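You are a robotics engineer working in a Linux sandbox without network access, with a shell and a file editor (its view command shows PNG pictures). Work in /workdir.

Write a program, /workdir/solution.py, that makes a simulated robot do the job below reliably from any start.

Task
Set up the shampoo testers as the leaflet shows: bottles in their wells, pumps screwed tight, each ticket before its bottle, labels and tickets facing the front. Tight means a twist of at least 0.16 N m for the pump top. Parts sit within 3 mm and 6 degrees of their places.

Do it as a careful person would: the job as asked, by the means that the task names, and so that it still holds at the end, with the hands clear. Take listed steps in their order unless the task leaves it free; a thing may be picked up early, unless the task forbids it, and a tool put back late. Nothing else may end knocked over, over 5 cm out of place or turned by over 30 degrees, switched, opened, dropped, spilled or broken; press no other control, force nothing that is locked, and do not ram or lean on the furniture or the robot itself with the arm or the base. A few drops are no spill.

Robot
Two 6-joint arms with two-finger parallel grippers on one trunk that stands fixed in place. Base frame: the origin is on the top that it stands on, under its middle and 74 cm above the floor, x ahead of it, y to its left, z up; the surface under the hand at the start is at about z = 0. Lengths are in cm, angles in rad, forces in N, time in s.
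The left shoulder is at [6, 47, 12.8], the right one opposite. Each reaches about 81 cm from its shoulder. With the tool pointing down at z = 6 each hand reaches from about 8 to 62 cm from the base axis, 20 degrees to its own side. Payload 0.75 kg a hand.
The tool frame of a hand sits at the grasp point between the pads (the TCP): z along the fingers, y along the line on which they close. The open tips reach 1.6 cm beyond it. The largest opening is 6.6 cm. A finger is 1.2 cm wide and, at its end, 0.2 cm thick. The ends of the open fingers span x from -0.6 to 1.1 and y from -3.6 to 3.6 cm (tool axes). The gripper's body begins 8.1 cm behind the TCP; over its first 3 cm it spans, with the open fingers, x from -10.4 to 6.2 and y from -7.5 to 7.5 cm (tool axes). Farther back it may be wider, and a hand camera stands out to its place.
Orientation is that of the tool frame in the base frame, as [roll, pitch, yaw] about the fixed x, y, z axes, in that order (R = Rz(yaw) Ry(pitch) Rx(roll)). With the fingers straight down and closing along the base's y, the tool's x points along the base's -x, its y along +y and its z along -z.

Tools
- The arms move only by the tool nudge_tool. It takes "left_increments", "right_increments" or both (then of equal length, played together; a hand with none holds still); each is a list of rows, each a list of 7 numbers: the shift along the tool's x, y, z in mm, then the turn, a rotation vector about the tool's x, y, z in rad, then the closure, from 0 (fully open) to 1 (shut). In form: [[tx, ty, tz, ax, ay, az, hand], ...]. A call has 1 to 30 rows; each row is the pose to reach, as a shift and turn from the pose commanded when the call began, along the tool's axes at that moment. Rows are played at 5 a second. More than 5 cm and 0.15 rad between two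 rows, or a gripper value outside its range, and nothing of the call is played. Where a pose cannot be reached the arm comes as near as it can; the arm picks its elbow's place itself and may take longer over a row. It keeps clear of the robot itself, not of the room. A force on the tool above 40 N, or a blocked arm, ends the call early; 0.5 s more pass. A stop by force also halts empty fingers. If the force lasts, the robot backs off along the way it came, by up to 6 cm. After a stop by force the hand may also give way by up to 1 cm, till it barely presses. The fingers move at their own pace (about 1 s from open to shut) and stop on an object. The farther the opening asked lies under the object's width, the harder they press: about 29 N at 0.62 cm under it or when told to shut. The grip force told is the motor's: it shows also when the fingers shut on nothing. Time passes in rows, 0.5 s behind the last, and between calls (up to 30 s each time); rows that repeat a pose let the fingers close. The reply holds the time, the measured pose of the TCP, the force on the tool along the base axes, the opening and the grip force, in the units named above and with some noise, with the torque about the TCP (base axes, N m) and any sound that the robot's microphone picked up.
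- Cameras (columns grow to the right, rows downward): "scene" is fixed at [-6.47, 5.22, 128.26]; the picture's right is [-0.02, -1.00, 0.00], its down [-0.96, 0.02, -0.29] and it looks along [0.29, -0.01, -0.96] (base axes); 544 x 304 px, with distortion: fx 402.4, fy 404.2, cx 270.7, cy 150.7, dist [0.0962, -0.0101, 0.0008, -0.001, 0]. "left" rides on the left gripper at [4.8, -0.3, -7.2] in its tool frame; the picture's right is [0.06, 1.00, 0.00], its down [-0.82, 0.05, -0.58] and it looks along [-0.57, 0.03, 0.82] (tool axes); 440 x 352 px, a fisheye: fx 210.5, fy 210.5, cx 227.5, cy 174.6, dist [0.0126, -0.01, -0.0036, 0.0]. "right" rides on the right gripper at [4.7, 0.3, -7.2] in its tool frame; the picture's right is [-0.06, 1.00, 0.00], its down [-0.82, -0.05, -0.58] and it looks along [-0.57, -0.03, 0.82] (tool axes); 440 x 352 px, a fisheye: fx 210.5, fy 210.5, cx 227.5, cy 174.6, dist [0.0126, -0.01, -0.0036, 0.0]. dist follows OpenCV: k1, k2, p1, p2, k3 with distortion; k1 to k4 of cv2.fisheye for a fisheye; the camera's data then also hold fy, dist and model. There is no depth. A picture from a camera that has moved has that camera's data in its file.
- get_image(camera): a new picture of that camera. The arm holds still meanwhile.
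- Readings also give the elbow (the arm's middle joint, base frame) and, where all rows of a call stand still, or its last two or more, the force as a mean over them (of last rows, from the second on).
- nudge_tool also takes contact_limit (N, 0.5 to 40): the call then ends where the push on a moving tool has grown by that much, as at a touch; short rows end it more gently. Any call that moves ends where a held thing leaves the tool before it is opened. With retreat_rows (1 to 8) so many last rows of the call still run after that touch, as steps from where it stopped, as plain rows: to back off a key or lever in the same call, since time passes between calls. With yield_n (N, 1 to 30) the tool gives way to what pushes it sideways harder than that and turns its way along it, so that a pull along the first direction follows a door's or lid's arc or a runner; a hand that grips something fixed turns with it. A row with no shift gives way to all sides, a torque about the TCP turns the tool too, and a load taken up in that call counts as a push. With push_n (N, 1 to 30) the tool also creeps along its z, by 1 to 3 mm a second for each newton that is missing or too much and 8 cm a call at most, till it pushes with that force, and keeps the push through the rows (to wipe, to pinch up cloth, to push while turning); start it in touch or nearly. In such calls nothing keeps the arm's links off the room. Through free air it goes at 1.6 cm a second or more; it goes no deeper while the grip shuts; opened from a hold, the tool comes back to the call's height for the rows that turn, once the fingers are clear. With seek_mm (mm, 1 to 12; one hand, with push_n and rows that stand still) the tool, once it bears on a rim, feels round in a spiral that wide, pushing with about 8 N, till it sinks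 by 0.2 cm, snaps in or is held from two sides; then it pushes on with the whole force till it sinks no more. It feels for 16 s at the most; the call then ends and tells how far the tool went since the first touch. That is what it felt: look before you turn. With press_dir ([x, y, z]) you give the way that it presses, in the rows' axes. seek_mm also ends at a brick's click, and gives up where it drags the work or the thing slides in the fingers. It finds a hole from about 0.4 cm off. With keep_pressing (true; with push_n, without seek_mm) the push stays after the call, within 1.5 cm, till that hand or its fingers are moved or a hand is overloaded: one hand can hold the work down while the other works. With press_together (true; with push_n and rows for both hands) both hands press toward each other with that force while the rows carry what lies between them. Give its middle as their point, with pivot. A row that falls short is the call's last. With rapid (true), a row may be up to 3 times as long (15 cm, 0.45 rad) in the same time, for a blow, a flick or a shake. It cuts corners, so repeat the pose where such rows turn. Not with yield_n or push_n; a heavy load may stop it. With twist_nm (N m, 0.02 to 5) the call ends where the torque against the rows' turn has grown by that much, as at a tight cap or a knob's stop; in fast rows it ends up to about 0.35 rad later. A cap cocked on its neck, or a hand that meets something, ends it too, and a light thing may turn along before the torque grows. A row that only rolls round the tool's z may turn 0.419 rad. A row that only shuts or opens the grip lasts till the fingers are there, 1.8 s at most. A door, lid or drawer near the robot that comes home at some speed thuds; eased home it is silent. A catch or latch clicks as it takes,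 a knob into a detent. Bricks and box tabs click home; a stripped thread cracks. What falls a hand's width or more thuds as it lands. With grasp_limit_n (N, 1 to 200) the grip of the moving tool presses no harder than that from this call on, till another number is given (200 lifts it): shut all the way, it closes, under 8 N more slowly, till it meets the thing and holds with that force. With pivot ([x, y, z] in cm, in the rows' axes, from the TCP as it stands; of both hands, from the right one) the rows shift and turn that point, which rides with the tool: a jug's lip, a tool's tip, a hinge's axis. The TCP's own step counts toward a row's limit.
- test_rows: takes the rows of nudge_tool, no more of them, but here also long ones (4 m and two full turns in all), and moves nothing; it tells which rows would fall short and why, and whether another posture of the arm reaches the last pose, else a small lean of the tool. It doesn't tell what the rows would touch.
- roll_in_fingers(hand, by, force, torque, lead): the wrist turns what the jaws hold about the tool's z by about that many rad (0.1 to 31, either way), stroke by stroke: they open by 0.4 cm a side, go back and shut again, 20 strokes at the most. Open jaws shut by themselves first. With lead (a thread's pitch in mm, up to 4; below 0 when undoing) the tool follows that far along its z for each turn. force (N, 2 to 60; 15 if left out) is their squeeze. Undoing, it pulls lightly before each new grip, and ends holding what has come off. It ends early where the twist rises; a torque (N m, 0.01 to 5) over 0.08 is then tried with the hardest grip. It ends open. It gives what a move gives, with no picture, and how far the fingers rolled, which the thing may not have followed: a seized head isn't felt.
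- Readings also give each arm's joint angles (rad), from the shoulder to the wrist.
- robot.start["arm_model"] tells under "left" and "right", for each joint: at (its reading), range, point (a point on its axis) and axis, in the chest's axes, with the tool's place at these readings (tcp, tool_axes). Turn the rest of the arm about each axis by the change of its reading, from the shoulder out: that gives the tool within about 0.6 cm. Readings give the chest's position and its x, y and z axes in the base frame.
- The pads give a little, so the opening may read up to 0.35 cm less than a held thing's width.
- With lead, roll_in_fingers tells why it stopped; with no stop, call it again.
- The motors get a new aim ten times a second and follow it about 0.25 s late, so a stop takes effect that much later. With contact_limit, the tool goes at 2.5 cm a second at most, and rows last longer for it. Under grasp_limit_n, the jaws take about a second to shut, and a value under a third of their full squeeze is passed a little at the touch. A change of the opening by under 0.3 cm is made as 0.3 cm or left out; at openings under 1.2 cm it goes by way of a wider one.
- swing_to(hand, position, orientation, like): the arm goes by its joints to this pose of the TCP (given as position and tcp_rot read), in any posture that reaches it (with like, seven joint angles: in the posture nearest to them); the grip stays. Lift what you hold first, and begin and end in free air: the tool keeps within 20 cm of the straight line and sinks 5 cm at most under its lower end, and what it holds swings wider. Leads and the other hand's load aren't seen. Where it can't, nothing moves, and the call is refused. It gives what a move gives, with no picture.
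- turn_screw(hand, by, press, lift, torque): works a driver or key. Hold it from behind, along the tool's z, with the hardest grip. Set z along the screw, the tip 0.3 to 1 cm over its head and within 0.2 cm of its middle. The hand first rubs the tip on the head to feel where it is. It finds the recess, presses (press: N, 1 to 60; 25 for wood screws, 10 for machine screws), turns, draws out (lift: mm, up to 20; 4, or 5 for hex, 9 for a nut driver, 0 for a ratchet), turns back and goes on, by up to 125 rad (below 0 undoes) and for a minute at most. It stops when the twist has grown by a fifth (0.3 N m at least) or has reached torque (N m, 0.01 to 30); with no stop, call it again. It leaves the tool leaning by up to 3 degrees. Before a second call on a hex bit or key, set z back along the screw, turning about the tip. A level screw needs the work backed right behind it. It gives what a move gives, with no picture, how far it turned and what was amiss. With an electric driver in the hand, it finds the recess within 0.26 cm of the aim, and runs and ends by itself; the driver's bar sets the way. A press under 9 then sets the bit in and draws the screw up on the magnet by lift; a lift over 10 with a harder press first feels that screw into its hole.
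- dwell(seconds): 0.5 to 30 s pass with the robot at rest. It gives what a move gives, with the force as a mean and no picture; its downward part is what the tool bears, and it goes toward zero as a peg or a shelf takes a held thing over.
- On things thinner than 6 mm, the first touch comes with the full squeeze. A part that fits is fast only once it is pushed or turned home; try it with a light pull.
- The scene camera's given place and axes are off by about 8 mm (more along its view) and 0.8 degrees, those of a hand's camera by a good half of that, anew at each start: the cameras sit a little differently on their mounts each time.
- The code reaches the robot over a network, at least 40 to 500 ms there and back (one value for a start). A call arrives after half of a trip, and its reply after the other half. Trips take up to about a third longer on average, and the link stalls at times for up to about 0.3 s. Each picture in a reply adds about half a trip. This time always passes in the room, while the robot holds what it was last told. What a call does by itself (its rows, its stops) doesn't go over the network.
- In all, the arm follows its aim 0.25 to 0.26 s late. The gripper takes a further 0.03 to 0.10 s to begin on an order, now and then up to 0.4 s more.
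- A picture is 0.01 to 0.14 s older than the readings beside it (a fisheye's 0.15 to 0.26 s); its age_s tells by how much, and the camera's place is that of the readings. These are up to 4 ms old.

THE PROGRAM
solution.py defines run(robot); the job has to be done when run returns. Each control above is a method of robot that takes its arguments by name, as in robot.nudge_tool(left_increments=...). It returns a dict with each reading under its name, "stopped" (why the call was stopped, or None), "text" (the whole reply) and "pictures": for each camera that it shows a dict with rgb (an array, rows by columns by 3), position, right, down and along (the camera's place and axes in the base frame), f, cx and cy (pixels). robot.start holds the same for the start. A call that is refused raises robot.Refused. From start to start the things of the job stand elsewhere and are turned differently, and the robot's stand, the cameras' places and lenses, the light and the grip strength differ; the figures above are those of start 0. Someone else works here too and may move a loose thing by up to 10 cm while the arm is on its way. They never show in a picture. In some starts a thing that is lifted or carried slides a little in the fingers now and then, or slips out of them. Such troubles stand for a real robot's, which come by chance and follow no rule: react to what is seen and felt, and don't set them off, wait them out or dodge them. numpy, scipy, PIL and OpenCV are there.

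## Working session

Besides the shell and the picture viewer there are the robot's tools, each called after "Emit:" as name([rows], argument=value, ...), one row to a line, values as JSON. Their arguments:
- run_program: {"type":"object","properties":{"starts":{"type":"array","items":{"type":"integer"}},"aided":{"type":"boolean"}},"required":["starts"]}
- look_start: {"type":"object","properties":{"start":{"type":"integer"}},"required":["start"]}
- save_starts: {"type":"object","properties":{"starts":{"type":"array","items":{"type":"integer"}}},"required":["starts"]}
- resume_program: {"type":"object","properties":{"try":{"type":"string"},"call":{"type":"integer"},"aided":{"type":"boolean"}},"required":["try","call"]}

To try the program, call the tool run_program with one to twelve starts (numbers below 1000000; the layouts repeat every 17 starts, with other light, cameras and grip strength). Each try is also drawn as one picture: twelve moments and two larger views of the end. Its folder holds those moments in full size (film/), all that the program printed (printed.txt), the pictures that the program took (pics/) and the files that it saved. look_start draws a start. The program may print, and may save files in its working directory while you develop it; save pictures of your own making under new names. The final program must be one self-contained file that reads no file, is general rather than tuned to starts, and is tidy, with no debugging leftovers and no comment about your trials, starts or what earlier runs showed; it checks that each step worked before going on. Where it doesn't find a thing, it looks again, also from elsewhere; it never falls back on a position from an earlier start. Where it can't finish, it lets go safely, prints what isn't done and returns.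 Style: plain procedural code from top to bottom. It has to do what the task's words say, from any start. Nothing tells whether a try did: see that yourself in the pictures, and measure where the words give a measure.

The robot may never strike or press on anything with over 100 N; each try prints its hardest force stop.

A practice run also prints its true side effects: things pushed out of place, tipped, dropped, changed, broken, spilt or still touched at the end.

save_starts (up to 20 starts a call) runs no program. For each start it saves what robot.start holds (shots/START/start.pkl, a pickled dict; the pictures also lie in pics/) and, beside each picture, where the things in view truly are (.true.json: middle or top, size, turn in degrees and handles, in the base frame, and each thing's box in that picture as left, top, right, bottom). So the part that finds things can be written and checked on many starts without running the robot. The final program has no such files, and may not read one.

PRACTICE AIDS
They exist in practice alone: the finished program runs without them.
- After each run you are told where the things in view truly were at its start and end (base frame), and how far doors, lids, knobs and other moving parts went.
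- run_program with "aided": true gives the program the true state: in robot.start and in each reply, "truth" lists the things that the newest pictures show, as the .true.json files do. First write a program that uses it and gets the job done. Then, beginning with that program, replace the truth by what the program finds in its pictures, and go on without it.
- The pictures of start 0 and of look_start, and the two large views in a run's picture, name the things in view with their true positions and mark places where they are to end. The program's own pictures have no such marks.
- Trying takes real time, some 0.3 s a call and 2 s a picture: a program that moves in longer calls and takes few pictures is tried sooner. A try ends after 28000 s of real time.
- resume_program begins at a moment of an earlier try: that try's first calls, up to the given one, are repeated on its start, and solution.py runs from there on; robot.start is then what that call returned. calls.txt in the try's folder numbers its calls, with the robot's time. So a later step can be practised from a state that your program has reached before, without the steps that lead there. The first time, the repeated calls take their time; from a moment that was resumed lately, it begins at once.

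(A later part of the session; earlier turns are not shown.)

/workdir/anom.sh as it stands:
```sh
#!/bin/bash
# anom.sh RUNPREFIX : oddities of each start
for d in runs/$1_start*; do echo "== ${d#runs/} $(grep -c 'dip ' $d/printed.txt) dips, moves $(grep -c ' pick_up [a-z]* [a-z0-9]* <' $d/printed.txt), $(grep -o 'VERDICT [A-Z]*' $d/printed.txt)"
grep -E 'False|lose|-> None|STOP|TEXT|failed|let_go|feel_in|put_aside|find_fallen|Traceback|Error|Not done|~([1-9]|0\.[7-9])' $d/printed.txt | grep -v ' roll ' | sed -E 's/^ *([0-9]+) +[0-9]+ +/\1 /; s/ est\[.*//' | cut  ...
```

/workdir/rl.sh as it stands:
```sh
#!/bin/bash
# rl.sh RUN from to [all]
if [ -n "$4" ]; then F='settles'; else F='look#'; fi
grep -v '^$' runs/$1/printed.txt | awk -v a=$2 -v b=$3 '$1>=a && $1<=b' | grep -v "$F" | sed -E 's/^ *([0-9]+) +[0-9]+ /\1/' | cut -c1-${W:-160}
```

Emit:
run_program(starts=[117,118,119,120,121,122,123,124], aided=true)

```text
start 117: the program ran to its end; ended at 1484 s after 785 calls; force stops 0; side effects: none; picture: runs/056_start117/film.png
truly, at the start (base frame, cm): tester stand middle [29.5, -1.0, 1.7], turned -90.0 degrees; wild fig tester middle [31.9, 23.4, 5.3], turned -76.0 degrees; wild fig ticket middle [14.0, 1.7, 3.1], turned -104.0 degrees; olive leaf tester middle [43.0, 16.4, 5.3], turned -111.0 degrees; olive leaf ticket middle [12.1, -5.5, 3.1], turned -104.0 degrees; almond tester middle [18.5, 23.9, 5.3], turned 3.0 degrees; almond ticket middle [15.9, 9.0, 3.1], turned -104.0 degrees; pump top middle [43.7, 0.8, 1.3], turned -90.0 degrees; pump top middle [21.7, -31.7, 1.3], turned -4.0 degrees; pump top middle [28.2, -29.5, 1.2], turned 48.0 degrees; pump holder middle [25.1, -25.7, 4.9], turned -89.0 degrees; leaflet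 middle [58.6, 1.0, 13.3], turned -86.0 degrees; ticket rest middle [14.0, 1.7, 1.1], turned -104.0 degrees; lane divider middle [31.5, 37.0, 5.9], turned 0.0 degrees; divider rest middle [31.5, 37.0, 1.5], turned 0.0 degrees
truly, at the end (base frame, cm): tester stand middle [29.5, -1.0, 1.7], turned -90.0 degrees; wild fig tester middle [31.2, 8.5, 6.1], turned -91.0 degrees; wild fig ticket middle [24.9, 8.4, 4.2], turned -90.0 degrees; olive leaf tester middle [31.3, -0.9, 6.1], turned -90.0 degrees; olive leaf ticket middle [24.9, -0.9, 4.2], turned -90.0 degrees; almond tester middle [31.2, -10.6, 6.1], turned -90.0 degrees; almond ticket middle [24.9, -10.5, 4.2], turned -90.0 degrees; pump top middle [31.2, -0.2, 7.6], turned -172.0 degrees; pump top middle [30.6, 8.0, 7.6], turned -53.0 degrees; pump top middle [31.4, -9.8, 7.6], turned 171.0 degrees; new bud box middle [23.0, 48.2, 3.8], turned 86.0 degrees; lane divider middle [31.5, 37.0, 5.9], turned 0.0 degrees; new bud box middle [31.8, 48.2, 3.8], turned -93.0 degrees; divider rest middle [31.5, 37.0, 1.5], turned 0.0 degrees; pump holder middle [25.1, -25.7, 4.9], turned -89.0 degrees; new bud box middle [40.6, 48.2, 3.8], turned -82.0 degrees
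lt0]
 779  1476   see_nozzle True [1.3 0.5 0. ] [-0.01 -0.01  9.23] yaw-81 sum12.4 true[yaw-82 top13.4 tilt0]
 779  1476  put_in_place pump 3 almond bottle
 779  1476   locate pump 3 -> True 
 779  1476  tighten pump 3
 783  1480   look#138 stand:87/164 almond b:95/38 pump 3:67/24 est[9.61 1.77 0.85 yaw-0 tilt1] true[9.60 1.70 foot0.8 yaw0 tilt0]
 783  1480   see_nozzle True [1.24 0.37 0.  ] [0.01 0.02 9.34] yaw-97 sum12.5 true[yaw-99 top13.4 tilt0]
 783  1480  put_in_place fig ticket stand
 783  1480   locate fig ticket -> True 
 783  1480  put_in_place olive ticket stand
 783  1480   locate olive ticket -> True 
 783  1480  put_in_place almond ticket stand
 783  1480   locate almond ticket -> True 
The testers are set up.
VERDICT OK 1484s 785 calls fb 0.1/-1/0 ft 0.1/0/0 fp 13.4 ob 0.1/0/0 ot 0.1/0/0 op 13.4 ab 0.1/0/0 at 0.0/0/0 ap 13.4
settles 73 err pct [0.1  0.17 0.24 0.34] calls 1.3 {'left': array([ 7., 18., 12.,  2.,  2.,  4.]), 'right': array([ 6., 10.,  6.,  3.,  2.,  4.])}

start 118: the program ran to its end; ended at 1442 s after 767 calls; force stops 0; side effects: none; picture: runs/056_start118/film.png
truly, at the start (base frame, cm): tester stand middle [35.3, 13.3, 1.7], turned -90.0 degrees; wild fig tester middle [34.1, 40.6, 5.3], turned -68.0 degrees; wild fig ticket middle [20.3, 16.8, 3.1], turned -81.0 degrees; olive leaf tester middle [50.6, 37.1, 5.3], turned -150.0 degrees; olive leaf ticket middle [21.4, 9.4, 3.1], turned -81.0 degrees; almond tester middle [23.7, 33.7, 5.3], turned -34.0 degrees; almond ticket middle [19.2, 24.2, 3.1], turned -81.0 degrees; pump top middle [31.4, -19.3, 0.8], turned -124.0 degrees; pump top middle [48.9, 6.9, 1.3], turned -19.0 degrees; pump top middle [19.0, -3.9, 1.3], turned -7.0 degrees; pump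 holder middle [35.1, -11.0, 4.9], turned -85.0 degrees; ticket rest middle [20.3, 16.8, 1.1], turned -81.0 degrees; lane divider middle [36.5, 52.0, 5.9], turned 0.0 degrees; leaflet middle [64.2, 9.4, 13.3], turned -86.0 degrees; divider rest middle [36.5, 52.0, 1.5], turned 0.0 degrees; new bud box middle [28.0, 63.2, 3.8], turned 86.0 degrees
truly, at the end (base frame, cm): tester stand middle [35.3, 13.3, 1.7], turned -90.0 degrees; wild fig tester middle [37.1, 22.8, 6.1], turned -93.0 degrees; wild fig ticket middle [30.7, 22.8, 4.2], turned -90.0 degrees; olive leaf tester middle [37.1, 13.2, 6.1], turned -90.0 degrees; olive leaf ticket middle [30.6, 13.3, 4.2], turned -90.0 degrees; almond tester middle [37.1, 3.8, 6.1], turned -90.0 degrees; almond ticket middle [30.6, 3.9, 4.2], turned -90.0 degrees; pump top middle [37.2, 4.5, 7.6], turned 171.0 degrees; pump top middle [37.3, 13.9, 7.6], turned 161.0 degrees; pump top middle [37.4, 23.5, 7.6], turned 156.0 degrees; lane divider middle [36.5, 52.0, 5.9], turned 0.0 degrees; new bud box middle [28.0, 63.2, 3.8], turned 86.0 degrees; divider rest middle [36.5, 52.0, 1.5], turned 0.0 degrees; new bud box middle [36.8, 63.2, 3.8], turned -93.0 degrees; ticket rest middle [20.2, 16.9, 1.1], turned -81.0 degrees; new bud box middle [45.6, 63.2, 3.8], turned -82.0 degrees
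1434   see_nozzle True [ 1.16  0.58 -3.  ] [-0.    0.02  9.36] yaw-107 sum12.5 true[yaw-109 top13.4 tilt0]
 761  1434  put_in_place pump 3 almond bottle
 761  1434   locate pump 3 -> True 
 761  1434  tighten pump 3
 765  1438   look#141 stand:82/146 almond b:95/38 pump 3:70/22 est[9.54 1.78 0.93 yaw0 tilt1] true[9.50 1.80 foot0.8 yaw0 tilt0]
 765  1438   see_nozzle True [0.97 0.34 3.  ] [-0.   -0.    9.33] yaw-101 sum12.5 true[yaw-99 top13.4 tilt0]
 765  1438  put_in_place fig ticket stand
 765  1438   locate fig ticket -> True 
 765  1438  put_in_place olive ticket stand
 765  1438   locate olive ticket -> True 
 765  1438  put_in_place almond ticket stand
 765  1438   locate almond ticket -> True 
The testers are set up.
VERDICT OK 1442s 767 calls fb 0.1/-3/0 ft 0.1/0/0 fp 13.4 ob 0.1/0/0 ot 0.0/0/2 op 13.4 ab 0.1/0/0 at 0.1/0/1 ap 13.4
settles 73 err pct [0.12 0.17 0.2  0.29] calls 1.1 {'left': array([ 5., 12., 10.,  2.,  2.,  4.]), 'right': array([ 6., 11.,  7.,  3.,  2.,  6.])}

start 119: the program ran to its end; ended at 1600 s after 811 calls; force stops 0; side effects: none; picture: runs/056_start119/film.png
truly, at the start (base frame, cm): tester stand middle [40.1, -0.7, 1.7], turned -93.0 degrees; wild fig tester middle [33.3, 19.0, 5.3], turned -68.0 degrees; wild fig ticket middle [28.6, 0.0, 3.1], turned -93.0 degrees; olive leaf tester middle [46.2, 30.6, 5.3], turned -146.0 degrees; olive leaf ticket middle [28.2, -7.5, 3.1], turned -93.0 degrees; almond tester middle [23.0, 23.1, 5.3], turned 61.0 degrees; almond ticket middle [29.1, 7.4, 3.1], turned -93.0 degrees; pump top middle [23.0, 3.6, 1.3], turned -50.0 degrees; pump top middle [22.6, -19.7, 1.3], turned -175.0 degrees; pump top middle [29.2, -15.6, 0.8], turned 51.0 degrees; ticket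 rest middle [28.6, 0.0, 1.1], turned -93.0 degrees; pump holder middle [39.7, -24.2, 4.9], turned -93.0 degrees; leaflet middle [61.2, 10.6, 13.3], turned -92.0 degrees; lane divider middle [36.5, 42.0, 5.9], turned 0.0 degrees; divider rest middle [36.5, 42.0, 1.5], turned 0.0 degrees
truly, at the end (base frame, cm): tester stand middle [40.1, -0.7, 1.7], turned -93.0 degrees; wild fig tester middle [42.5, 8.7, 6.1], turned -95.0 degrees; wild fig ticket middle [36.1, 8.9, 4.2], turned -93.0 degrees; olive leaf tester middle [42.0, -0.9, 6.1], turned -94.0 degrees; olive leaf ticket middle [35.5, -0.5, 4.2], turned -93.0 degrees; almond tester middle [41.3, -10.4, 6.1], turned -95.0 degrees; almond ticket middle [34.9, -9.9, 4.2], turned -93.0 degrees; pump top middle [41.5, -9.7, 7.6], turned 156.0 degrees; pump top middle [42.1, -0.2, 7.6], turned 169.0 degrees; pump top middle [42.7, 9.4, 7.6], turned 160.0 degrees; new bud box middle [28.0, 53.2, 3.8], turned 86.0 degrees; lane divider middle [36.5, 42.0, 5.9], turned 0.0 degrees; new bud box middle [36.8, 53.2, 3.8], turned -93.0 degrees; divider rest middle [36.5, 42.0, 1.5], turned 0.0 degrees; new bud box middle [45.6, 53.2, 3.8], turned -82.0 degrees; pump holder middle [39.7, -24.4, 4.9], turned -93.0 degrees
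1590   see_nozzle True [1.36 0.54 0.  ] [-0.01  0.02  9.33] yaw-97 sum12.5 true[yaw-98 top13.4 tilt0]
 805  1590  put_in_place pump 3 almond bottle
 805  1590   locate pump 3 -> True 
 805  1590  tighten pump 3
 809  1596   look#143 stand:81/134 almond b:96/38 pump 3:76/24 est[9.59 2.18 0.82 yaw-1 tilt3] true[9.62 1.71 foot0.8 yaw-2 tilt0]
 809  1596   see_nozzle True [1.29 0.39 0.  ] [-0.01  0.07  9.28] yaw-108 sum12.5 true[yaw-111 top13.4 tilt0]
 809  1596  put_in_place fig ticket stand
 809  1596   locate fig ticket -> True 
 809  1596  put_in_place olive ticket stand
 809  1596   locate olive ticket -> True 
 809  1596  put_in_place almond ticket stand
 809  1596   locate almond ticket -> True 
The testers are set up.
VERDICT OK 1600s 811 calls fb 0.2/-2/0 ft 0.2/0/0 fp 13.4 ob 0.2/-1/0 ot 0.1/0/2 op 13.4 ab 0.1/-2/0 at 0.1/0/0 ap 13.4
settles 77 err pct [0.12 0.16 0.23 0.59] calls 1.2 {'left': array([ 6., 13.,  7.,  4.,  2.,  6.]), 'right': array([ 5., 12.,  6.,  1.,  3.,  7.])}

start 120: the program ran to its end; ended at 1682 s after 763 calls; force stops 0; side effects: none; picture: runs/056_start120/film.png
truly, at the start (base frame, cm): tester stand middle [40.1, 8.1, 1.7], turned 77.0 degrees; wild fig tester middle [34.6, 30.3, 5.3], turned 113.0 degrees; wild fig ticket middle [20.1, 13.1, 3.1], turned -63.0 degrees; olive leaf tester middle [44.0, 33.2, 5.3], turned -127.0 degrees; olive leaf ticket middle [23.5, 6.4, 3.1], turned -63.0 degrees; almond tester middle [17.8, 30.8, 5.3], turned 14.0 degrees; almond ticket middle [16.7, 19.8, 3.1], turned -63.0 degrees; pump top middle [13.1, -19.8, 1.3], turned -58.0 degrees; pump top middle [47.3, -19.5, 1.3], turned -93.0 degrees; pump top middle [17.8, -16.6, 1.3], turned -179.0 degrees; pump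 holder middle [27.8, -18.7, 4.9], turned -85.0 degrees; ticket rest middle [20.1, 13.1, 1.1], turned -63.0 degrees; lane divider middle [36.5, 47.0, 5.9], turned 0.0 degrees; divider rest middle [36.5, 47.0, 1.5], turned 0.0 degrees; leaflet middle [64.7, 12.4, 13.3], turned -93.0 degrees
truly, at the end (base frame, cm): tester stand middle [40.1, 8.1, 1.7], turned 77.0 degrees; wild fig tester middle [36.1, -0.7, 6.1], turned 76.0 degrees; wild fig ticket middle [42.4, -2.1, 4.2], turned 77.0 degrees; olive leaf tester middle [38.3, 8.6, 6.1], turned 77.0 degrees; olive leaf ticket middle [44.6, 7.0, 4.2], turned 77.0 degrees; almond tester middle [40.5, 17.8, 6.1], turned 74.0 degrees; almond ticket middle [46.8, 16.2, 4.2], turned 77.0 degrees; pump top middle [36.5, 0.0, 7.6], turned 148.0 degrees; pump top middle [38.2, 9.3, 7.6], turned -166.0 degrees; pump top middle [41.2, 17.4, 7.6], turned 59.0 degrees; lane divider middle [36.5, 47.0, 5.9], turned 0.0 degrees; new bud box middle [28.0, 58.2, 3.8], turned 86.0 degrees; divider rest middle [36.5, 47.0, 1.5], turned 0.0 degrees; new bud box middle [36.8, 58.2, 3.8], turned -93.0 degrees; pump holder middle [27.8, -18.7, 4.9], turned -85.0 degrees; new bud box middle [45.6, 58.2, 3.8], turned -82.0 degrees
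7  1672   see_nozzle True [1.14 0.43 0.  ] [-0.01 -0.    9.4 ] yaw117 sum12.3 true[yaw117 top13.4 tilt0]
 757  1672  put_in_place pump 3 almond bottle
 757  1672   locate pump 3 -> True 
 757  1672  tighten pump 3
 761  1677   look#139 stand:70/163 almond b:95/38 pump 3:92/24 est[9.50 1.86 0.88 yaw-2 tilt1] true[9.54 1.79 foot0.8 yaw-3 tilt0]
 761  1677   see_nozzle True [1.1  0.54 0.  ] [-0.01 -0.    9.29] yaw-15 sum12.5 true[yaw-18 top13.4 tilt0]
 761  1677  put_in_place fig ticket stand
 761  1677   locate fig ticket -> True 
 761  1677  put_in_place olive ticket stand
 761  1677   locate olive ticket -> True 
 761  1677  put_in_place almond ticket stand
 761  1677   locate almond ticket -> True 
The testers are set up.
VERDICT OK 1681s 763 calls fb 0.2/-1/0 ft 0.1/0/0 fp 13.4 ob 0.1/0/0 ot 0.1/0/0 op 13.4 ab 0.1/-3/0 at 0.1/0/0 ap 13.4
settles 73 err pct [0.1  0.15 0.17 0.23] calls 0.8 {'left': array([ 5., 12.,  5.,  3.,  3.,  5.]), 'right': array([ 8., 14.,  6.,  5.,  2.,  5.])}

start 121: the program ran to its end; ended at 1806 s after 871 calls; force stops 0; side effects: none; picture: runs/056_start121/film.png
truly, at the start (base frame, cm): tester stand middle [37.8, 9.2, 1.7], turned -88.0 degrees; wild fig tester middle [37.7, 35.6, 5.3], turned -89.0 degrees; wild fig ticket middle [18.3, 15.7, 3.1], turned -64.0 degrees; olive leaf tester middle [45.0, 34.4, 5.3], turned -54.0 degrees; olive leaf ticket middle [21.6, 8.9, 3.1], turned -64.0 degrees; almond tester middle [28.5, 33.4, 5.3], turned 23.0 degrees; almond ticket middle [15.1, 22.4, 3.1], turned -64.0 degrees; pump top middle [6.2, -15.9, 1.3], turned 20.0 degrees; pump top middle [15.0, 8.0, 1.3], turned -127.0 degrees; pump top middle [35.6, -15.4, 1.7], turned -97.0 degrees; lane divider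 middle [36.5, 47.0, 5.9], turned 0.0 degrees; divider rest middle [36.5, 47.0, 1.5], turned 0.0 degrees; new bud box middle [36.8, 58.2, 3.8], turned -93.0 degrees; new bud box middle [28.0, 58.2, 3.8], turned 86.0 degrees; new bud box middle [45.6, 58.2, 3.8], turned -82.0 degrees; ticket rest middle [18.4, 15.7, 1.1], turned -64.0 degrees
truly, at the end (base frame, cm): tester stand middle [37.8, 9.2, 1.7], turned -88.0 degrees; wild fig tester middle [39.3, 18.8, 6.1], turned -89.0 degrees; wild fig ticket middle [32.9, 18.5, 4.2], turned -88.0 degrees; olive leaf tester middle [39.6, 9.3, 6.1], turned -90.0 degrees; olive leaf ticket middle [33.2, 9.0, 4.2], turned -88.0 degrees; almond tester middle [39.9, -0.3, 6.1], turned -90.0 degrees; almond ticket middle [33.5, -0.3, 4.2], turned -88.0 degrees; pump top middle [40.0, 18.7, 7.6], turned 82.0 degrees; pump top middle [39.8, 10.0, 7.6], turned 164.0 degrees; pump top middle [40.1, 0.4, 7.6], turned 161.0 degrees; new bud box middle [28.0, 58.2, 3.8], turned 86.0 degrees; lane divider middle [36.5, 47.0, 5.9], turned 0.0 degrees; divider rest middle [36.5, 47.0, 1.5], turned 0.0 degrees; new bud box middle [36.8, 58.2, 3.8], turned -93.0 degrees; new bud box middle [45.6, 58.2, 3.8], turned -82.0 degrees; pump holder middle [26.3, -15.9, 4.9], turned -104.0 degrees
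  see_nozzle True [1.27 0.55 0.  ] [-0.01  0.01  9.41] yaw-107 sum12.3 true[yaw-108 top13.4 tilt0]
 864  1788  put_in_place pump 3 almond bottle
 864  1788   locate pump 3 -> True 
 864  1788  tighten pump 3
 869  1801   look#158 stand:87/143 almond b:95/38 pump 3:88/21 est[9.51 1.74 0.85 yaw-2 tilt0] true[9.57 1.77 foot0.8 yaw-2 tilt0]
 869  1801   see_nozzle True [ 1.34  0.55 -3.  ] [ 0.   -0.02  9.3 ] yaw-107 sum12.6 true[yaw-111 top13.4 tilt0]
 869  1801  put_in_place fig ticket stand
 869  1801   locate fig ticket -> True 
 869  1801  put_in_place olive ticket stand
 869  1801   locate olive ticket -> True 
 869  1801  put_in_place almond ticket stand
 869  1801   locate almond ticket -> True 
The testers are set up.
VERDICT OK 1805s 871 calls fb 0.1/-1/0 ft 0.1/0/0 fp 13.4 ob 0.1/-2/0 ot 0.1/0/0 op 13.4 ab 0.1/-2/0 at 0.2/0/0 ap 13.4
settles 79 err pct [0.11 0.16 0.26 0.36] calls 1.0 {'left': array([ 5., 13.,  6.,  4.,  2.,  5.]), 'right': array([ 5., 15.,  8.,  2.,  2.,  5.])}

start 122: the program ran to its end; ended at 1496 s after 779 calls; force stops 1, the hardest at 41 N; side effects: none; picture: runs/056_start122/film.png
truly, at the start (base frame, cm): tester stand middle [28.2, 2.8, 1.7], turned -92.0 degrees; wild fig tester middle [42.9, 15.8, 5.3], turned -74.0 degrees; wild fig ticket middle [15.3, -0.9, 3.1], turned -89.0 degrees; olive leaf tester middle [41.7, 28.6, 5.3], turned -145.0 degrees; olive leaf ticket middle [15.4, -8.4, 3.1], turned -89.0 degrees; almond tester middle [31.2, 24.1, 5.3], turned -12.0 degrees; almond ticket middle [15.2, 6.6, 3.1], turned -89.0 degrees; pump top middle [43.1, -7.9, 1.3], turned -36.0 degrees; pump top middle [44.5, 3.5, 2.3], turned 72.0 degrees; pump top middle [17.5, -25.1, 1.3], turned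 -68.0 degrees; pump holder middle [24.9, -22.7, 4.9], turned -106.0 degrees; ticket rest middle [15.3, -0.9, 1.1], turned -89.0 degrees; leaflet middle [58.4, 5.7, 13.3], turned -91.0 degrees; lane divider middle [31.5, 42.0, 5.9], turned 0.0 degrees; divider rest middle [31.5, 42.0, 1.5], turned 0.0 degrees; new bud box middle [31.8, 53.2, 3.8], turned -93.0 degrees
truly, at the end (base frame, cm): tester stand middle [28.2, 2.8, 1.7], turned -92.0 degrees; wild fig tester middle [30.3, 12.3, 6.1], turned -91.0 degrees; wild fig ticket middle [23.9, 12.5, 4.2], turned -92.0 degrees; olive leaf tester middle [30.0, 2.8, 6.1], turned -90.0 degrees; olive leaf ticket middle [23.6, 2.9, 4.2], turned -92.0 degrees; almond tester middle [29.8, -6.6, 6.1], turned -91.0 degrees; almond ticket middle [23.3, -6.4, 4.2], turned -92.0 degrees; pump top middle [29.7, 11.9, 7.6], turned -62.0 degrees; pump top middle [30.4, 3.3, 7.6], turned 141.0 degrees; pump top middle [29.3, -7.2, 7.6], turned -45.0 degrees; new bud box middle [23.0, 53.2, 3.8], turned 86.0 degrees; lane divider middle [31.5, 42.0, 5.9], turned 0.0 degrees; divider rest middle [31.5, 42.0, 1.5], turned 0.0 degrees; new bud box middle [40.6, 53.2, 3.8], turned -82.0 degrees; pump holder middle [24.9, -22.7, 4.9], turned -106.0 degrees; price rail middle [20.0, 80.0, 2.1], turned -90.0 degrees

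 772  1481   see_nozzle True [0.92 0.35 0.  ] [-0.01  0.04  9.37] yaw-129 sum12.6 true[yaw-127 top13.4 tilt0]
 772  1481  put_in_place pump 3 almond bottle
 772  1481   locate pump 3 -> True 
 772  1481  tighten pump 3
 777  1492   look#135 stand:83/199 almond b:91/38 pump 3:80/24 est[9.43 1.79 0.90 yaw0 tilt0] true[9.34 1.93 foot0.8 yaw1 tilt0]
 777  1492   see_nozzle True [1.2  0.43 0.  ] [ 0.02 -0.02  9.31] yaw45 sum12.6 true[yaw47 top13.4 tilt0]
 777  1492  put_in_place fig ticket stand
 777  1492   locate fig ticket -> True 
 777  1492  put_in_place olive ticket stand
 777  1492   locate olive ticket -> True 
 777  1492  put_in_place almond ticket stand
 777  1492   locate almond ticket -> True 
The testers are set up.
VERDICT OK 1496s 779 calls fb 0.1/1/0 ft 0.0/0/0 fp 13.4 ob 0.1/2/0 ot 0.1/0/0 op 13.4 ab 0.2/1/0 at 0.2/0/0 ap 13.4
settles 69 err pct [0.11 0.15 0.24 0.37] calls 1.5 {'left': array([ 5., 12.,  5.,  1.,  6.,  5.]), 'right': array([ 5., 13.,  9.,  4.,  2.,  6.])}

start 123: the program ran to its end; ended at 1579 s after 742 calls; force stops 0; side effects: none; picture: runs/056_start123/film.png
truly, at the start (base frame, cm): tester stand middle [29.9, 6.3, 1.7], turned -87.0 degrees; wild fig tester middle [29.7, 26.6, 5.3], turned 33.0 degrees; wild fig ticket middle [13.5, 7.1, 3.1], turned -105.0 degrees; olive leaf tester middle [42.5, 27.2, 5.3], turned -84.0 degrees; olive leaf ticket middle [11.6, -0.1, 3.1], turned -105.0 degrees; almond tester middle [21.6, 28.9, 5.3], turned -31.0 degrees; almond ticket middle [15.3, 14.4, 3.1], turned -105.0 degrees; pump top middle [32.3, -31.1, 1.8], turned -175.0 degrees; pump top middle [42.3, -18.4, 1.3], turned -137.0 degrees; pump top middle [9.7, -13.2, 1.3], turned 159.0 degrees; pump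 holder middle [29.8, -26.6, 4.9], turned -85.0 degrees; leaflet middle [54.4, -0.8, 13.3], turned -85.0 degrees; lane divider middle [31.5, 42.0, 5.9], turned 0.0 degrees; ticket rest middle [13.5, 7.1, 1.1], turned -105.0 degrees; divider rest middle [31.5, 42.0, 1.5], turned 0.0 degrees; new bud box middle [31.8, 53.2, 3.8], turned -93.0 degrees
truly, at the end (base frame, cm): tester stand middle [29.9, 6.3, 1.7], turned -87.0 degrees; wild fig tester middle [31.2, 15.9, 6.1], turned -88.0 degrees; wild fig ticket middle [24.9, 15.5, 4.2], turned -87.0 degrees; olive leaf tester middle [31.8, 6.4, 6.1], turned -88.0 degrees; olive leaf ticket middle [25.3, 6.1, 4.2], turned -87.0 degrees; almond tester middle [32.1, -3.1, 6.1], turned -88.0 degrees; almond ticket middle [25.8, -3.3, 4.2], turned -88.0 degrees; pump top middle [31.4, -2.9, 7.6], turned -108.0 degrees; pump top middle [31.2, 6.0, 7.6], turned -58.0 degrees; pump top middle [31.3, 16.6, 7.6], turned 171.0 degrees; new bud box middle [23.0, 53.2, 3.8], turned 86.0 degrees; lane divider middle [31.5, 42.0, 5.9], turned 0.0 degrees; new bud box middle [31.8, 53.2, 3.8], turned -93.0 degrees; divider rest middle [31.5, 42.0, 1.5], turned 0.0 degrees; pump holder middle [29.8, -26.6, 4.9], turned -85.0 degrees; new bud box middle [40.6, 53.2, 3.8], turned -82.0 degrees
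 735  1560   see_nozzle True [1.2  0.67 0.  ] [0.01 0.04 9.41] yaw29 sum12.5 true[yaw29 top13.4 tilt0]
 735  1560  put_in_place pump 3 almond bottle
 735  1560   locate pump 3 -> True 
 735  1560  tighten pump 3
 740  1574   look#133 stand:87/179 almond b:95/38 pump 3:88/22 est[9.47 1.77 0.81 yaw-1 tilt0] true[9.50 1.71 foot0.8 yaw-1 tilt0]
 740  1574   see_nozzle True [1.3  0.51 0.  ] [-0.   -0.01  9.39] yaw-21 sum12.5 true[yaw-21 top13.4 tilt0]
 740  1574  put_in_place fig ticket stand
 740  1574   locate fig ticket -> True 
 740  1574  put_in_place olive ticket stand
 740  1574   locate olive ticket -> True 
 740  1574  put_in_place almond ticket stand
 740  1574   locate almond ticket -> True 
The testers are set up.
VERDICT OK 1579s 742 calls fb 0.1/-1/0 ft 0.1/0/0 fp 13.4 ob 0.2/-1/0 ot 0.1/0/0 op 13.4 ab 0.0/-1/0 at 0.1/-1/2 ap 13.4
settles 69 err pct [0.11 0.16 0.23 0.39] calls 1.2 {'left': array([ 7., 11., 11.,  2.,  2.,  5.]), 'right': array([ 6., 11.,  8.,  1.,  2.,  5.])}

start 124: the program ran to its end; ended at 1593 s after 799 calls; force stops 0; side effects: none; picture: runs/056_start124/film.png
truly, at the start (base frame, cm): tester stand middle [34.9, 4.4, 1.7], turned -82.0 degrees; wild fig tester middle [29.6, 24.5, 5.3], turned -84.0 degrees; wild fig ticket middle [18.2, 5.4, 3.1], turned -96.0 degrees; olive leaf tester middle [37.9, 28.1, 5.3], turned -122.0 degrees; olive leaf ticket middle [17.4, -2.0, 3.1], turned -96.0 degrees; almond tester middle [11.6, 26.1, 5.3], turned 26.0 degrees; almond ticket middle [19.0, 12.9, 3.1], turned -96.0 degrees; pump top middle [8.2, -21.2, 1.3], turned -36.0 degrees; pump top middle [27.7, -11.2, 1.3], turned -103.0 degrees; pump top middle [15.3, -30.0, 1.3], turned -50.0 degrees; pump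 holder middle [20.7, -22.0, 4.9], turned -96.0 degrees; ticket rest middle [18.2, 5.4, 1.1], turned -96.0 degrees; leaflet middle [56.1, 11.3, 13.3], turned -90.0 degrees; lane divider middle [31.5, 42.0, 5.9], turned 0.0 degrees; divider rest middle [31.5, 42.0, 1.5], turned 0.0 degrees; new bud box middle [31.8, 53.2, 3.8], turned -93.0 degrees
truly, at the end (base frame, cm): tester stand middle [34.9, 4.4, 1.7], turned -82.0 degrees; wild fig tester middle [35.3, 14.1, 6.1], turned -83.0 degrees; wild fig ticket middle [29.0, 13.2, 4.2], turned -82.0 degrees; olive leaf tester middle [36.7, 4.6, 6.1], turned -82.0 degrees; olive leaf ticket middle [30.2, 3.7, 4.2], turned -82.0 degrees; almond tester middle [38.0, -4.8, 6.1], turned -82.0 degrees; almond ticket middle [31.6, -5.6, 4.2], turned -82.0 degrees; pump top middle [38.3, -4.1, 7.6], turned 158.0 degrees; pump top middle [37.0, 4.0, 7.6], turned 30.0 degrees; pump top middle [35.1, 13.4, 7.6], turned -14.0 degrees; new bud box middle [23.0, 53.2, 3.8], turned 86.0 degrees; lane divider middle [31.5, 42.0, 5.9], turned 0.0 degrees; new bud box middle [31.8, 53.2, 3.8], turned -93.0 degrees; divider rest middle [31.5, 42.0, 1.5], turned 0.0 degrees; new bud box middle [40.6, 53.2, 3.8], turned -82.0 degrees; pump holder middle [20.7, -22.0, 4.9], turned -96.0 degrees
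0]
 792  1576   see_nozzle True [1.09 0.41 0.  ] [0.01 0.05 9.26] yaw112 sum12.5 true[yaw112 top13.4 tilt0]
 792  1576  put_in_place pump 3 almond bottle
 792  1576   locate pump 3 -> True 
 792  1576  tighten pump 3
 797  1588   look#139 stand:85/158 almond b:93/38 pump 3:91/21 est[9.55 1.87 0.86 yaw0 tilt1] true[9.54 1.79 foot0.8 yaw-0 tilt0]
 797  1588   see_nozzle True [1.27 0.51 0.  ] [0.01 0.01 9.26] yaw-119 sum12.4 true[yaw-120 top13.4 tilt0]
 797  1588  put_in_place fig ticket stand
 797  1588   locate fig ticket -> True 
 797  1588  put_in_place olive ticket stand
 797  1588   locate olive ticket -> True 
 797  1588  put_in_place almond ticket stand
 797  1588   locate almond ticket -> True 
The testers are set up.
VERDICT OK 1593s 799 calls fb 0.1/-1/0 ft 0.0/0/0 fp 13.4 ob 0.1/0/0 ot 0.1/0/2 op 13.4 ab 0.1/0/0 at 0.1/0/0 ap 13.4
settles 75 err pct [0.12 0.18 0.21 0.33] calls 1.1 {'left': array([ 6., 12.,  8.,  1.,  2.,  4.]), 'right': array([ 5., 12.,  7.,  4.,  2.,  6.])}
```

```bash
cd /workdir && ./anom.sh 056; grep -h find_label runs/056_start*/printed.txt | grep unclear | sed -E 's/ +/ /g' | head -30
```

```text
== 056_start117 5 dips, moves 10, VERDICT OK
517 lower 0 -> False 0.80 Fz 12.0
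== 056_start118 5 dips, moves 12, VERDICT OK
283 lower 0 -> False 0.75 Fz 11.2
540 lower 0 -> False 0.71 Fz 7.5
633 watch_ticket right fig ticket -> False 
== 056_start119 7 dips, moves 11, VERDICT OK
== 056_start120 10 dips, moves 10, VERDICT OK
383 lower 0 -> False 0.91 Fz 7.6
== 056_start121 10 dips, moves 13, VERDICT OK
113 go_to failed right [ 44.97 -25.48   4.35] q [ 0.26  0.72  1.28  0.57  1.65 -0.9 ]
113 put_down -> False 
130 recheck_fixtures  -> None 
144 go_to failed right [ 37.71 -30.72   4.34] q [ 0.08  0.15  2.28  1.08  0.87 -0.73]
144 put_down -> False 
161 recheck_fixtures  -> None 
304 go_to failed right [39.63 18.24 23.43] q [nan nan nan nan nan nan]
304 go_to failed right [39.63 18.24 21.43] q [nan nan nan nan nan nan]
304 put_down -> False 
321 recheck_fixtures  -> None 
== 056_start122 8 dips, moves 10, VERDICT OK
348 look#57 stand:55/96! pump 2:81/108~1.4,13 
389 lower 0 -> False 0.78 Fz 6.8
486 STOP nudge_tool stopped in row 7 (right hand): the force on the tool passed its limit at 41 N (the readings are from after the
== 056_start123 5 dips, moves 10, VERDICT OK
250 lower 0 -> False 0.83 Fz 12.8
== 056_start124 13 dips, moves 10, VERDICT OK
261 lower 0 -> False 0.80 Fz 6.2
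296 lower 0 -> False 0.66 Fz 15.4
539 lower 0 -> False 0.83 Fz 8.6
 63 157 find_label olive bottle [0. 0. 0.16 0. ] unclear
 66 162 find_label olive bottle [0. 0. 0.15 0. ] unclear
 60 165 find_label fig bottle [-0.02 0. -0.01 -0.04] unclear
```

```bash
cd /workdir && W=200 ./rl.sh 056_start122 470 505 all; echo; W=170 ./rl.sh 056_start121 100 175; W=170 ./rl.sh 056_start121 290 345
```

```text
470  look#75 stand:77/212 olive bo:93/23 est[-0.10 1.89 0.90 yaw-0 tilt1] true[-0.16 1.80 foot0.8 yaw2 tilt0]
476  look#76 stand:88/232 olive bo:85/38 pump 2:85/23 est[-0.05 1.83 0.90 yaw2 tilt1] true[-0.06 1.80 foot0.8 yaw2 tilt0]
476  see_nozzle True [1.37 0.48 0.  ] [-0.01  0.04  9.39] yaw-129 sum12.6 true[yaw-127 top13.4 tilt0]
476 put_in_place pump 3 almond bottle
476  locate pump 3 -> True 
476  plan_move pump 3 almond bottle -> <right tilt70 w3.1 c2.7 final> (13s)
476  pick_up pump 3 <right tilt70 w3.1 c2.7 final>
481   look#77 pump 3:69/107~0.2,6 
483   settle 0.29 [-0.01 -0.12  0.26]
485   look#78 pump 3:69/109 
486   STOP nudge_tool stopped in row 7 (right hand): the force on the tool passed its limit at 41 N (the readings are from after the stop); the commanded pose is now the measured one
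492   look#79 pump 3:69/83~0.1,3 
492  put_down pump 3 <right tilt70 w3.1 c2.7 final>
496   look#80 stand:73/97 pump 3:85/83 almond b:99/38 est[9.50 1.71 22.35 yaw43 tilt0] 
500   look#81 stand:74/94 pump 3:74/83 almond b:99/39 est[9.54 1.69 20.09 yaw43 tilt0] 
502   lower 3.4 -> True 2.88 Fz 1.9
504   look#82 stand:71/99 pump 3:89/65 almond b:96/17 est[9.51 1.79 13.49 yaw43 tilt0] 

113  put_down pump 3 <right tilt95 w0.9 c3.4 [ 45. -24.]>
113   go_to failed right [ 44.97 -25.48   4.35] q [ 0.26  0.72  1.28  0.57  1.65 -0.9 ]
113  put_down -> False 
113  put_down pump 3 <right tilt95 w0.9 c3.4 [ 34.06 -14.41]>
115   lower 0 -> True -0.17 Fz 5.6
130  recheck_fixtures  -> None 
130  locate pump 3 -> True 
130  plan_move pump 3 stand -> <right tilt95 w0.9 c3.4 [ 39. -30.]> 
130  pick_up pump 3 <right tilt95 w0.9 c3.4 [ 39. -30.]>
144  put_down pump 3 <right tilt95 w0.9 c3.4 [ 39. -30.]>
144   go_to failed right [ 37.71 -30.72   4.34] q [ 0.08  0.15  2.28  1.08  0.87 -0.73]
144  put_down -> False 
144  put_down pump 3 <right tilt95 w0.9 c3.4 [ 33.9  -14.42]>
146   lower 0 -> True -0.07 Fz 2.9
161  recheck_fixtures  -> None 
161  locate pump 3 -> True 
161  plan_move pump 3 stand -> <right tilt112 w0.4 c3.5 [ 45. -21.]> 
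161  pick_up pump 3 <right tilt112 w0.4 c3.5 [ 45. -21.]>
175  put_down pump 3 <right tilt112 w0.4 c3.5 [ 45. -21.]>
295   settle 0.29 [-0.17 -0.1   0.19]
304  put_down pump 1 <right tilt70 w3.1 c2.2 final>
304   go_to failed right [39.63 18.24 23.43] q [nan nan nan nan nan nan]
304   go_to failed right [39.63 18.24 21.43] q [nan nan nan nan nan nan]
304  put_down -> False 
304  put_down pump 1 <right tilt70 w3.1 c2.2 final>
306   lower 0 -> True -0.14 Fz 12.5
321  recheck_fixtures  -> None 
321  locate pump 1 -> True 
321  plan_move pump 1 fig bottle -> <right tilt70 w3.1 c2.2 final> (13s)
321  pick_up pump 1 <right tilt70 w3.1 c2.2 final>
327   settle 0.28 [-0.19 -0.1   0.17]
335  put_down pump 1 <right tilt70 w3.1 c2.2 final>
```

```bash
cd /workdir && cat src/g_move.py src/h_plan.py
```

```text
# ---------------------------------------------------------------- moving the arms
# The joints are soft: each command is set off by the expected sag, and by the friction against
# the way in which a joint is driven. Friction and a bias are learnt from where the arm rests.

SAG = np.array([0, 3.2, 2.5, 20, 14, 0]) / 1000
FRICTION = np.array([4, 11, 9, 2.5, 3, 5.5]) / 1000
hands = {}


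def begin_hands(start):
    for side in MIRROR:
        hands[side] = dict(command=reading(start, side), closure=0, way=np.zeros(6),
                           bias=np.zeros(6), friction=FRICTION, emptied=False)


def sag(side, q):
    T, axes, points = links(side, q)
    weights = [((points[1] + points[2]) / 2, .8, 2), (.55 * points[2] + .45 * points[3], .75, 4),
               (points[3] + 7 * T[:3, 2], .75, 6)]
    return SAG * sum(mass * .098 * (np.cross(centre - points, [0, 0, -1]) * axes).sum(1)
                     * (np.arange(6) < joints) for centre, mass, joints in weights)


def command_for(side, q):
    hand = hands[side]
    return forward(side, q - nodes[side + ' arm']['offsets'] - sag(side, q)
                   + hand['friction'] * hand['way'] + hand['bias'])


def note(reply):
    take_readings(reply)
    return reply


def send(robot, side, commands, **options):
    """Plays these commanded poses as rows, with more rows between those that lie far apart."""
    hand, waiting = hands[side], list(commands)
    while waiting:
        back, rows = inv(hand['command']), []
        while waiting and len(rows) < 30:
            distance, angle = apart(hand['command'], waiting[0])
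            if distance > 4.8 or angle > .145:
                waiting.insert(0, between(hand['command'], waiting[0], .5))
            else:
                hand['command'] = waiting.pop(0)
                step = pose_step(back @ hand['command'])
                rows.append([*(10 * step[:3]).tolist(), *step[3:].tolist(), hand['closure']])
        reply = note(robot.nudge_tool(**{side + '_increments': rows}, **options))
        if reply['stopped']:
            hand['emptied'] |= 'left the tool' in reply['stopped']
            get_in_step(robot, side)
            break
    return reply


def timed(side, path, speed):
    """Spreads a path over rows, starting and ending gently. The speed is in cm a row."""
    poses = [forward(side, q) for q in path]
    lengths = [max(distance, 32 * angle, 20 * abs(b - a).max(), 1e-6) for a, b, (distance, angle)
               in zip(path, path[1:], map(apart, poses, poses[1:]))]
    along = np.r_[0, np.cumsum(lengths)]
    count = int(np.ceil(along[-1] / speed)) + (2 if along[-1] > speed / 2 else 0)
    pace = np.minimum(np.minimum(np.arange(count) + 1, count - np.arange(count)), 3) if count > 4 \
        else np.ones(count)
    marks = np.cumsum(pace) / pace.sum() * along[-1]
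    return np.array([np.interp(marks, along, column) for column in np.array(path).T]).T


def play(robot, side, path, speed=3, driven=1, **options):
    hand, commands, last = hands[side], [], path[0]
    for q in timed(side, path, speed):
        hand['way'] = driven * np.where(abs(q - last) > 3e-4, np.sign(q - last), hand['way'])
        commands.append(command_for(side, q))
        last = q
    return send(robot, side, commands + commands[-1:] * 2, **options)


def joints_for(side, T):
    return inverse(side, T @ inv(nodes[side]['T']))


def settle(robot, side, T, tolerance=.12, tries=4):
    """Corrects the pose of a hand in free air. Returns how far off it is left.

    Only the joints that matter are driven; the others rest in the middle of their friction."""
    hand = hands[side]
    for attempt in range(tries + 1):
        now, H = true_joints(side), place(side)
        miss = np.r_[(T - H)[:3, 3], 8 * turn_of(T[:3, :3] @ H[:3, :3].T)]
        if norm(miss) < tolerance or attempt == tries:
            return norm(miss)
        _, axes, points = links(side, now)
        J = np.c_[np.cross(axes, H[:3, 3] - points), 8 * axes].T
        step = np.linalg.solve(J.T @ J + 9 * np.eye(6), J.T @ miss)
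        step *= abs(step) * norm(J, axis=0) > .25 * norm(miss)
        hand['way'] = np.sign(step)
        send(robot, side, [command_for(side, now + step)] * 3)
        short = np.clip(now + step - true_joints(side), -.008, .008)
        hand['friction'] = np.clip(hand['friction'] + .35 * short * hand['way'], FRICTION / 2,
                                   2 * FRICTION)
        hand['bias'] = np.clip(hand['bias'] + .35 * short, -.012, .012)


def get_in_step(robot, side):
    """Makes the commanded pose known again; the hand stays where it is."""
    hand = hands[side]
    hand.update(way=np.zeros(6), bias=np.zeros(6))
    for T in (command_for(side, true_joints(side)), reading(belief['reply'], side)):
        hand['command'] = T
        angles = Rotation.from_matrix(T[:3, :3]).as_euler('xyz')
        try:
            note(robot.swing_to(hand=side, position=T[:3, 3].tolist(), orientation=angles.tolist(),
                                like=list(belief['reply'][side + '_joint angles'])))
            return
        except robot.Refused:
            continue


def relax(robot, side):
    """Takes the strain off a hand that presses on something."""
    play(robot, side, [true_joints(side)] * 2, driven=0)


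def set_opening(robot, side, opening, **options):
    hands[side].update(closure=float(np.clip(1 - opening / FULL_OPENING, 0, 1)), emptied=False)
    return send(robot, side, [hands[side]['command']] * 2, **options)


def slide(robot, side, T, speed=1.5):
    """Moves the hand in a straight line, as far as the joints allow."""
    now = true_joints(side)
    path = straight(side, forward(side, now), T @ inv(nodes[side]['T']))[1:]
    allowed = takewhile(lambda q: joint_room(q) > -.13 and abs(q - now).max() < 2, path)
    play(robot, side, [now, now, *allowed], speed)


def reach(robot, side, T, tolerance):
    """Moves the hand a short way and corrects its pose. Tells whether nothing was in the way."""
    slide(robot, side, T, 1)
    if apart(place(side), T)[0] < 1.3 and settle(robot, side, T, tolerance, 5) < .5:
        return True
    get_in_step(robot, side)
    return False


def go_to(robot, side, T, upright=False, speed=3):
    """Moves the hand to a pose on a clear path. Tells whether it got there."""
    goal = joints_for(side, T)
    if joint_room(goal) < 0:
        return False
    task = (side, true_joints(side), goal, nodes[side + ' arm']['opening'],
            obstacles(side, other_parked=False), load_spheres(side), upright)
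    path = find_path(*task) or find_path(*task, cramped=True)
    hands[side]['bias'] = np.zeros(6)
    if path is None or play(robot, side, path, speed)['stopped']:
        return False
    if apart(place(side), T)[0] > 1.2:
        get_in_step(robot, side)
    return True


def park(robot, side):
    return (apart(place(side), PARKED[side])[0] < 4
            or go_to(robot, side, PARKED[side], speed=4))


def travel(robot, side, T, **options):
    """Only one arm is out at a time."""
    return park(robot, OTHER[side]) and go_to(robot, side, T, **options)


# ---------------------------------------------------------------- planning a move of a thing
# A grasp is the tool's pose in the thing's frame. The ease of a step runs from 0 (impossible)
# to 1 (ample room for the arm and its joints).

APPROACH = 5.5
LIFT = {'bottle': 3.6, 'ticket': 2.8, 'pump': 2}
ENTRY = {'bottle': 3.6, 'ticket': 2.5, 'pump': 9.8}


def make_grasp(T, width, opening, cost, final=True):
    return dict(T=T, width=width, opening=opening, cost=cost, final=final)


def pump_roll(T):
    """The turn about a pump's axis that brings its x on top."""
    return np.arctan2(T[2, 1], T[2, 0])


def bottle_grasps():
    return [make_grasp(pose(rz(quarter * np.pi / 2) @ ry(rad(tilt)) @ DOWN, (0, 0, 7.2)), 4.32,
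                       opening, (tilt / 60) ** 2 + 6.2 - opening)
            for quarter, tilt, opening in product(range(4), range(-60, 61, 15), (6.2, 5.5))]


def ticket_grasps(T):
    """By the faces at the top edge; a ticket that lies flat is taken by its side edges."""
    out, up = [], np.sign(T[2, 1])
    for half, tilt, x in product((0, np.pi), (0, -12, 12, -25, 25, -40, 40), (0, -1.6, 1.6)):
        G = pose(rz(half) @ ry(rad(tilt)) @ DOWN, (x, 0, TICKET_TOP - 1.1))
        out.append(make_grasp(G @ shift(z=-1.3), .3, 1.7, (tilt / 45) ** 2 + abs(x) / 4))
    for half, tilt in product((0, np.pi), rad([40, 50, 60])) if abs(T[2, 1]) > .7 else ():
        G = pose(rz(up * np.pi / 2) @ ry(tilt) @ DOWN @ rz(half), (0, -up * .15, 3.6))
        tip = 1.45 + (.25 + .4 * np.cos(tilt)) / np.sin(tilt)
        out.append(make_grasp(G @ shift(z=-tip), 6, FULL_OPENING, 1, False))
    return out


def pump_grasps(T):
    """By the collar, or by the tube to draw the pump out into the open."""
    def grip(z, tilt, lean, swing, back):
        R = rz(pump_roll(T) + rad(lean)) @ ry(rad(tilt)) @ DOWN @ rz(rad(swing))
        return pose(R, (0, 0, z)) @ shift(z=-back)

    lying, out = abs(T[2, 2]) < .6, []
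    leans = (0, -7, 7, -13, 13) if lying else range(0, 360, 20)
    for tilt, lean, swing in product(range(40, 141, 10), leans, (0, 180)):
        askew = lying * abs(lean) / 13
        cost = ((tilt - 65) / 60) ** 2 + .8 * askew + .2 * (swing == 0)
        out.append(make_grasp(grip(.8, tilt, lean, swing, .55 + .45 * askew), 3.1, 4.6 - .5 * askew,
                              cost, (60 if swing else 40) <= tilt <= 90))
    random = np.random.default_rng(0)
    for k in range(1600):
        z = -1.2 if k % 5 == 0 else random.uniform(-7.4, -2.9)
        tilt, lean, swing = random.normal([90, 0, 0], [25, 22 if lying else 180, 5])
        cost = 1 + ((tilt - 90) / 70) ** 2 + lying * abs(lean) / 60 + abs(swing) / 20 - z / 8
        width = .9 if z > -2 else .4
        out.append(make_grasp(grip(z, tilt, lean, swing + 180 * (k % 2), 1.05), width, width + 1.1,
                              cost, False))
    return out


def grasps_of(name):
    kind, T = nodes[name]['kind'], place(name)
    grasps = (bottle_grasps() if 'bottle' in name else ticket_grasps(T) if 'ticket' in name
              else pump_grasps(T))
    own = room_of(SHAPES[kind]['boxes'])
    return [g for g in grasps if gaps(hand_spheres(g['T'], g['opening']), own).min() > .1]


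def ease(side, poses, opening, room, load=None):
    postures, least = [], 1
    for T in poses:
        postures.append(inverse(side, T))
        if joint_room(postures[-1]) <= .04:
            return 0
        least = min(least, (joint_room(postures[-1]) - .03) / .15, (postures[-1][2] - .38) / .35)
    if abs(np.diff(postures, axis=0)).max(initial=0) > 1.2:
        return 0
    for q in postures:
        least = min(least, clearance(side, q, opening, room, load) - .1)
        if least <= 0:
            return 0
    return least


def ease_at(side, name, grasp, T, height, room):
    """The ease of reaching a thing at T with open fingers and of lifting it this high."""
    at = T @ grasp['T']
    least = ease(side, [at @ shift(z=-back) for back in (0, 1.8, 3.6, APPROACH)], grasp['opening'],
                 room)
    if least:
        least = min(least, ease(side, [shift(z=height * s) @ at for s in (.5, 1)], grasp['width'],
                                room))
        before, after = (gaps(filling(name, shift(z=z) @ T), room).min()
                         for z in (0, height))
        least *= after > min(.1, before - .3)
    return least


def rest_slots():
    return [place('rest') @ shift(k * REST_PITCH, 0, REST_FLOOR) for k in (-1, 0, 1)]


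def resting_places(name, room):
    """Poses in which a thing can be put down for a while, the roomier ones first."""
    T = place(name)
    if family(name) == 'ticket':
        taken = [place(other)[:3, 3] for other in things() if 'ticket' in other and other != name]
        return [S @ pose(rz(half)) for S in rest_slots() for half in (0, np.pi)
                if all(norm(p - S[:3, 3]) > 4 for p in taken)]
    lying = np.eye(4)
    if family(name) == 'pump':
        roll = pump_roll(T)
        nozzle = np.clip(wrap(roll + np.pi / 2), -1.8, 1.8)
        lying = pose(ry(-np.pi / 2) @ rz(np.pi / 2 - nozzle), (0, 0, COLLAR_RADIUS))
    found = []
    for x, y, yaw in product(range(12, 50, 3), range(-36, 40, 3), rad(np.arange(0, 360, 30))):
        X = flat_pose(x, y, yaw) @ lying
        gap = gaps(filling(name, X), room).min()
        if gap > 2.5:
            found.append((norm(X[:2, 3] - T[:2, 3]) / 15 - min(gap, 6) / 2, X))
    return [X for _, X in sorted(found, key=lambda entry: entry[0])]


def can_carry(side, name, grasp, start, end, room):
    load = filling(name, inv(grasp['T']))
    a, b = (inverse(side, T @ grasp['T']) for T in (start, end))
    upright = family(name) == 'bottle' and start[2, 2] > .9
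    return find_path(side, a, b, grasp['width'], room, load, upright) is not None


def alike(A, B):
    distance, angle = apart(A, B)
    return distance < 1.5 and angle < .2


def distinct(entries, count):
    """The cheapest of the entries (cost, arm, grasp, ...) whose arms or grasps differ clearly."""
    kept = []
    for entry in sorted(entries, key=lambda entry: entry[0]):
        if len(kept) < count and not any(entry[1] == other[1] and alike(entry[2]['T'], other[2]['T'])
                                         for other in kept):
            kept.append(entry)
    return kept


def plan_move(name, support, goals):
    """The next move of a part: to one of its goals on the support if possible, else to a rest.

    Returns the arm, the grasp, the next support and the pose on it, or None."""
    T, kind, grasps = place(name), family(name), grasps_of(name)
    goals = [place(support) @ goal for goal in goals]
    rooms = {side: obstacles(side, [name]) for side in MIRROR}

    def effort(side, grasp, X, height):
        value = ease_at(side, name, grasp, X, height, rooms[side])
        failures = sum(side == arm and alike(X @ grasp['T'], tool) for arm, tool in belief['failed'])
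        return 2 * (1 - value) ** 2 + failures if value else np.inf

    def cheapest(options, under, height, final):
        for cost, side, grasp, X in sorted(options, key=lambda option: option[0])[:20]:
            if can_carry(side, name, grasp, shift(z=LIFT[kind]) @ T, shift(z=height) @ X, rooms[side]):
                return dict(cost=cost, side=side, grasp=grasp, start=T, support=under,
                            to=inv(place(under)) @ X, final=final)

    picks, ends, direct, detours = [], [], [], []
    for side, grasp in product(MIRROR, grasps):
        pick = grasp['cost'] + effort(side, grasp, T, LIFT[kind])
        puts = sorted((effort(side, grasp, X, ENTRY[kind]), k)
                      for k, X in enumerate(goals * grasp['final']))
        puts = [(put, goals[k]) for put, k in puts[:3] if put < np.inf]
        ends += [(grasp['cost'] + put, side, grasp) for put, _ in puts[:1]]
        if pick < np.inf:
            picks.append((pick, side, grasp))
            direct += [(pick + put, side, grasp, X) for put, X in puts]
    best = cheapest(direct, support, ENTRY[kind], True)
    if best and best['cost'] < 1.6 or not picks:
        return best
    picks, ends = distinct(picks, 10), distinct(ends, 24)
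    for X in resting_places(name, rooms['left']):
        firsts = [(pick + effort(side, grasp, X, LIFT[kind]), side, grasp) for pick, side, grasp in picks]
        firsts = [first for first in firsts if first[0] < np.inf]
        if firsts:
            second = min([5] + [end + effort(side, grasp, X, LIFT[kind]) for end, side, grasp in ends])
            detours += [(1 + first + second, side, grasp, X) for first, side, grasp in firsts[:2]]
        if sum(detour[0] < picks[0][0] + 4 for detour in detours) >= 40:
            break
    detour = cheapest(detours, 'rest' if kind == 'ticket' else None, LIFT[kind], False)
    return min(filter(None, [best, detour]), key=lambda plan: plan['cost'], default=None)
```

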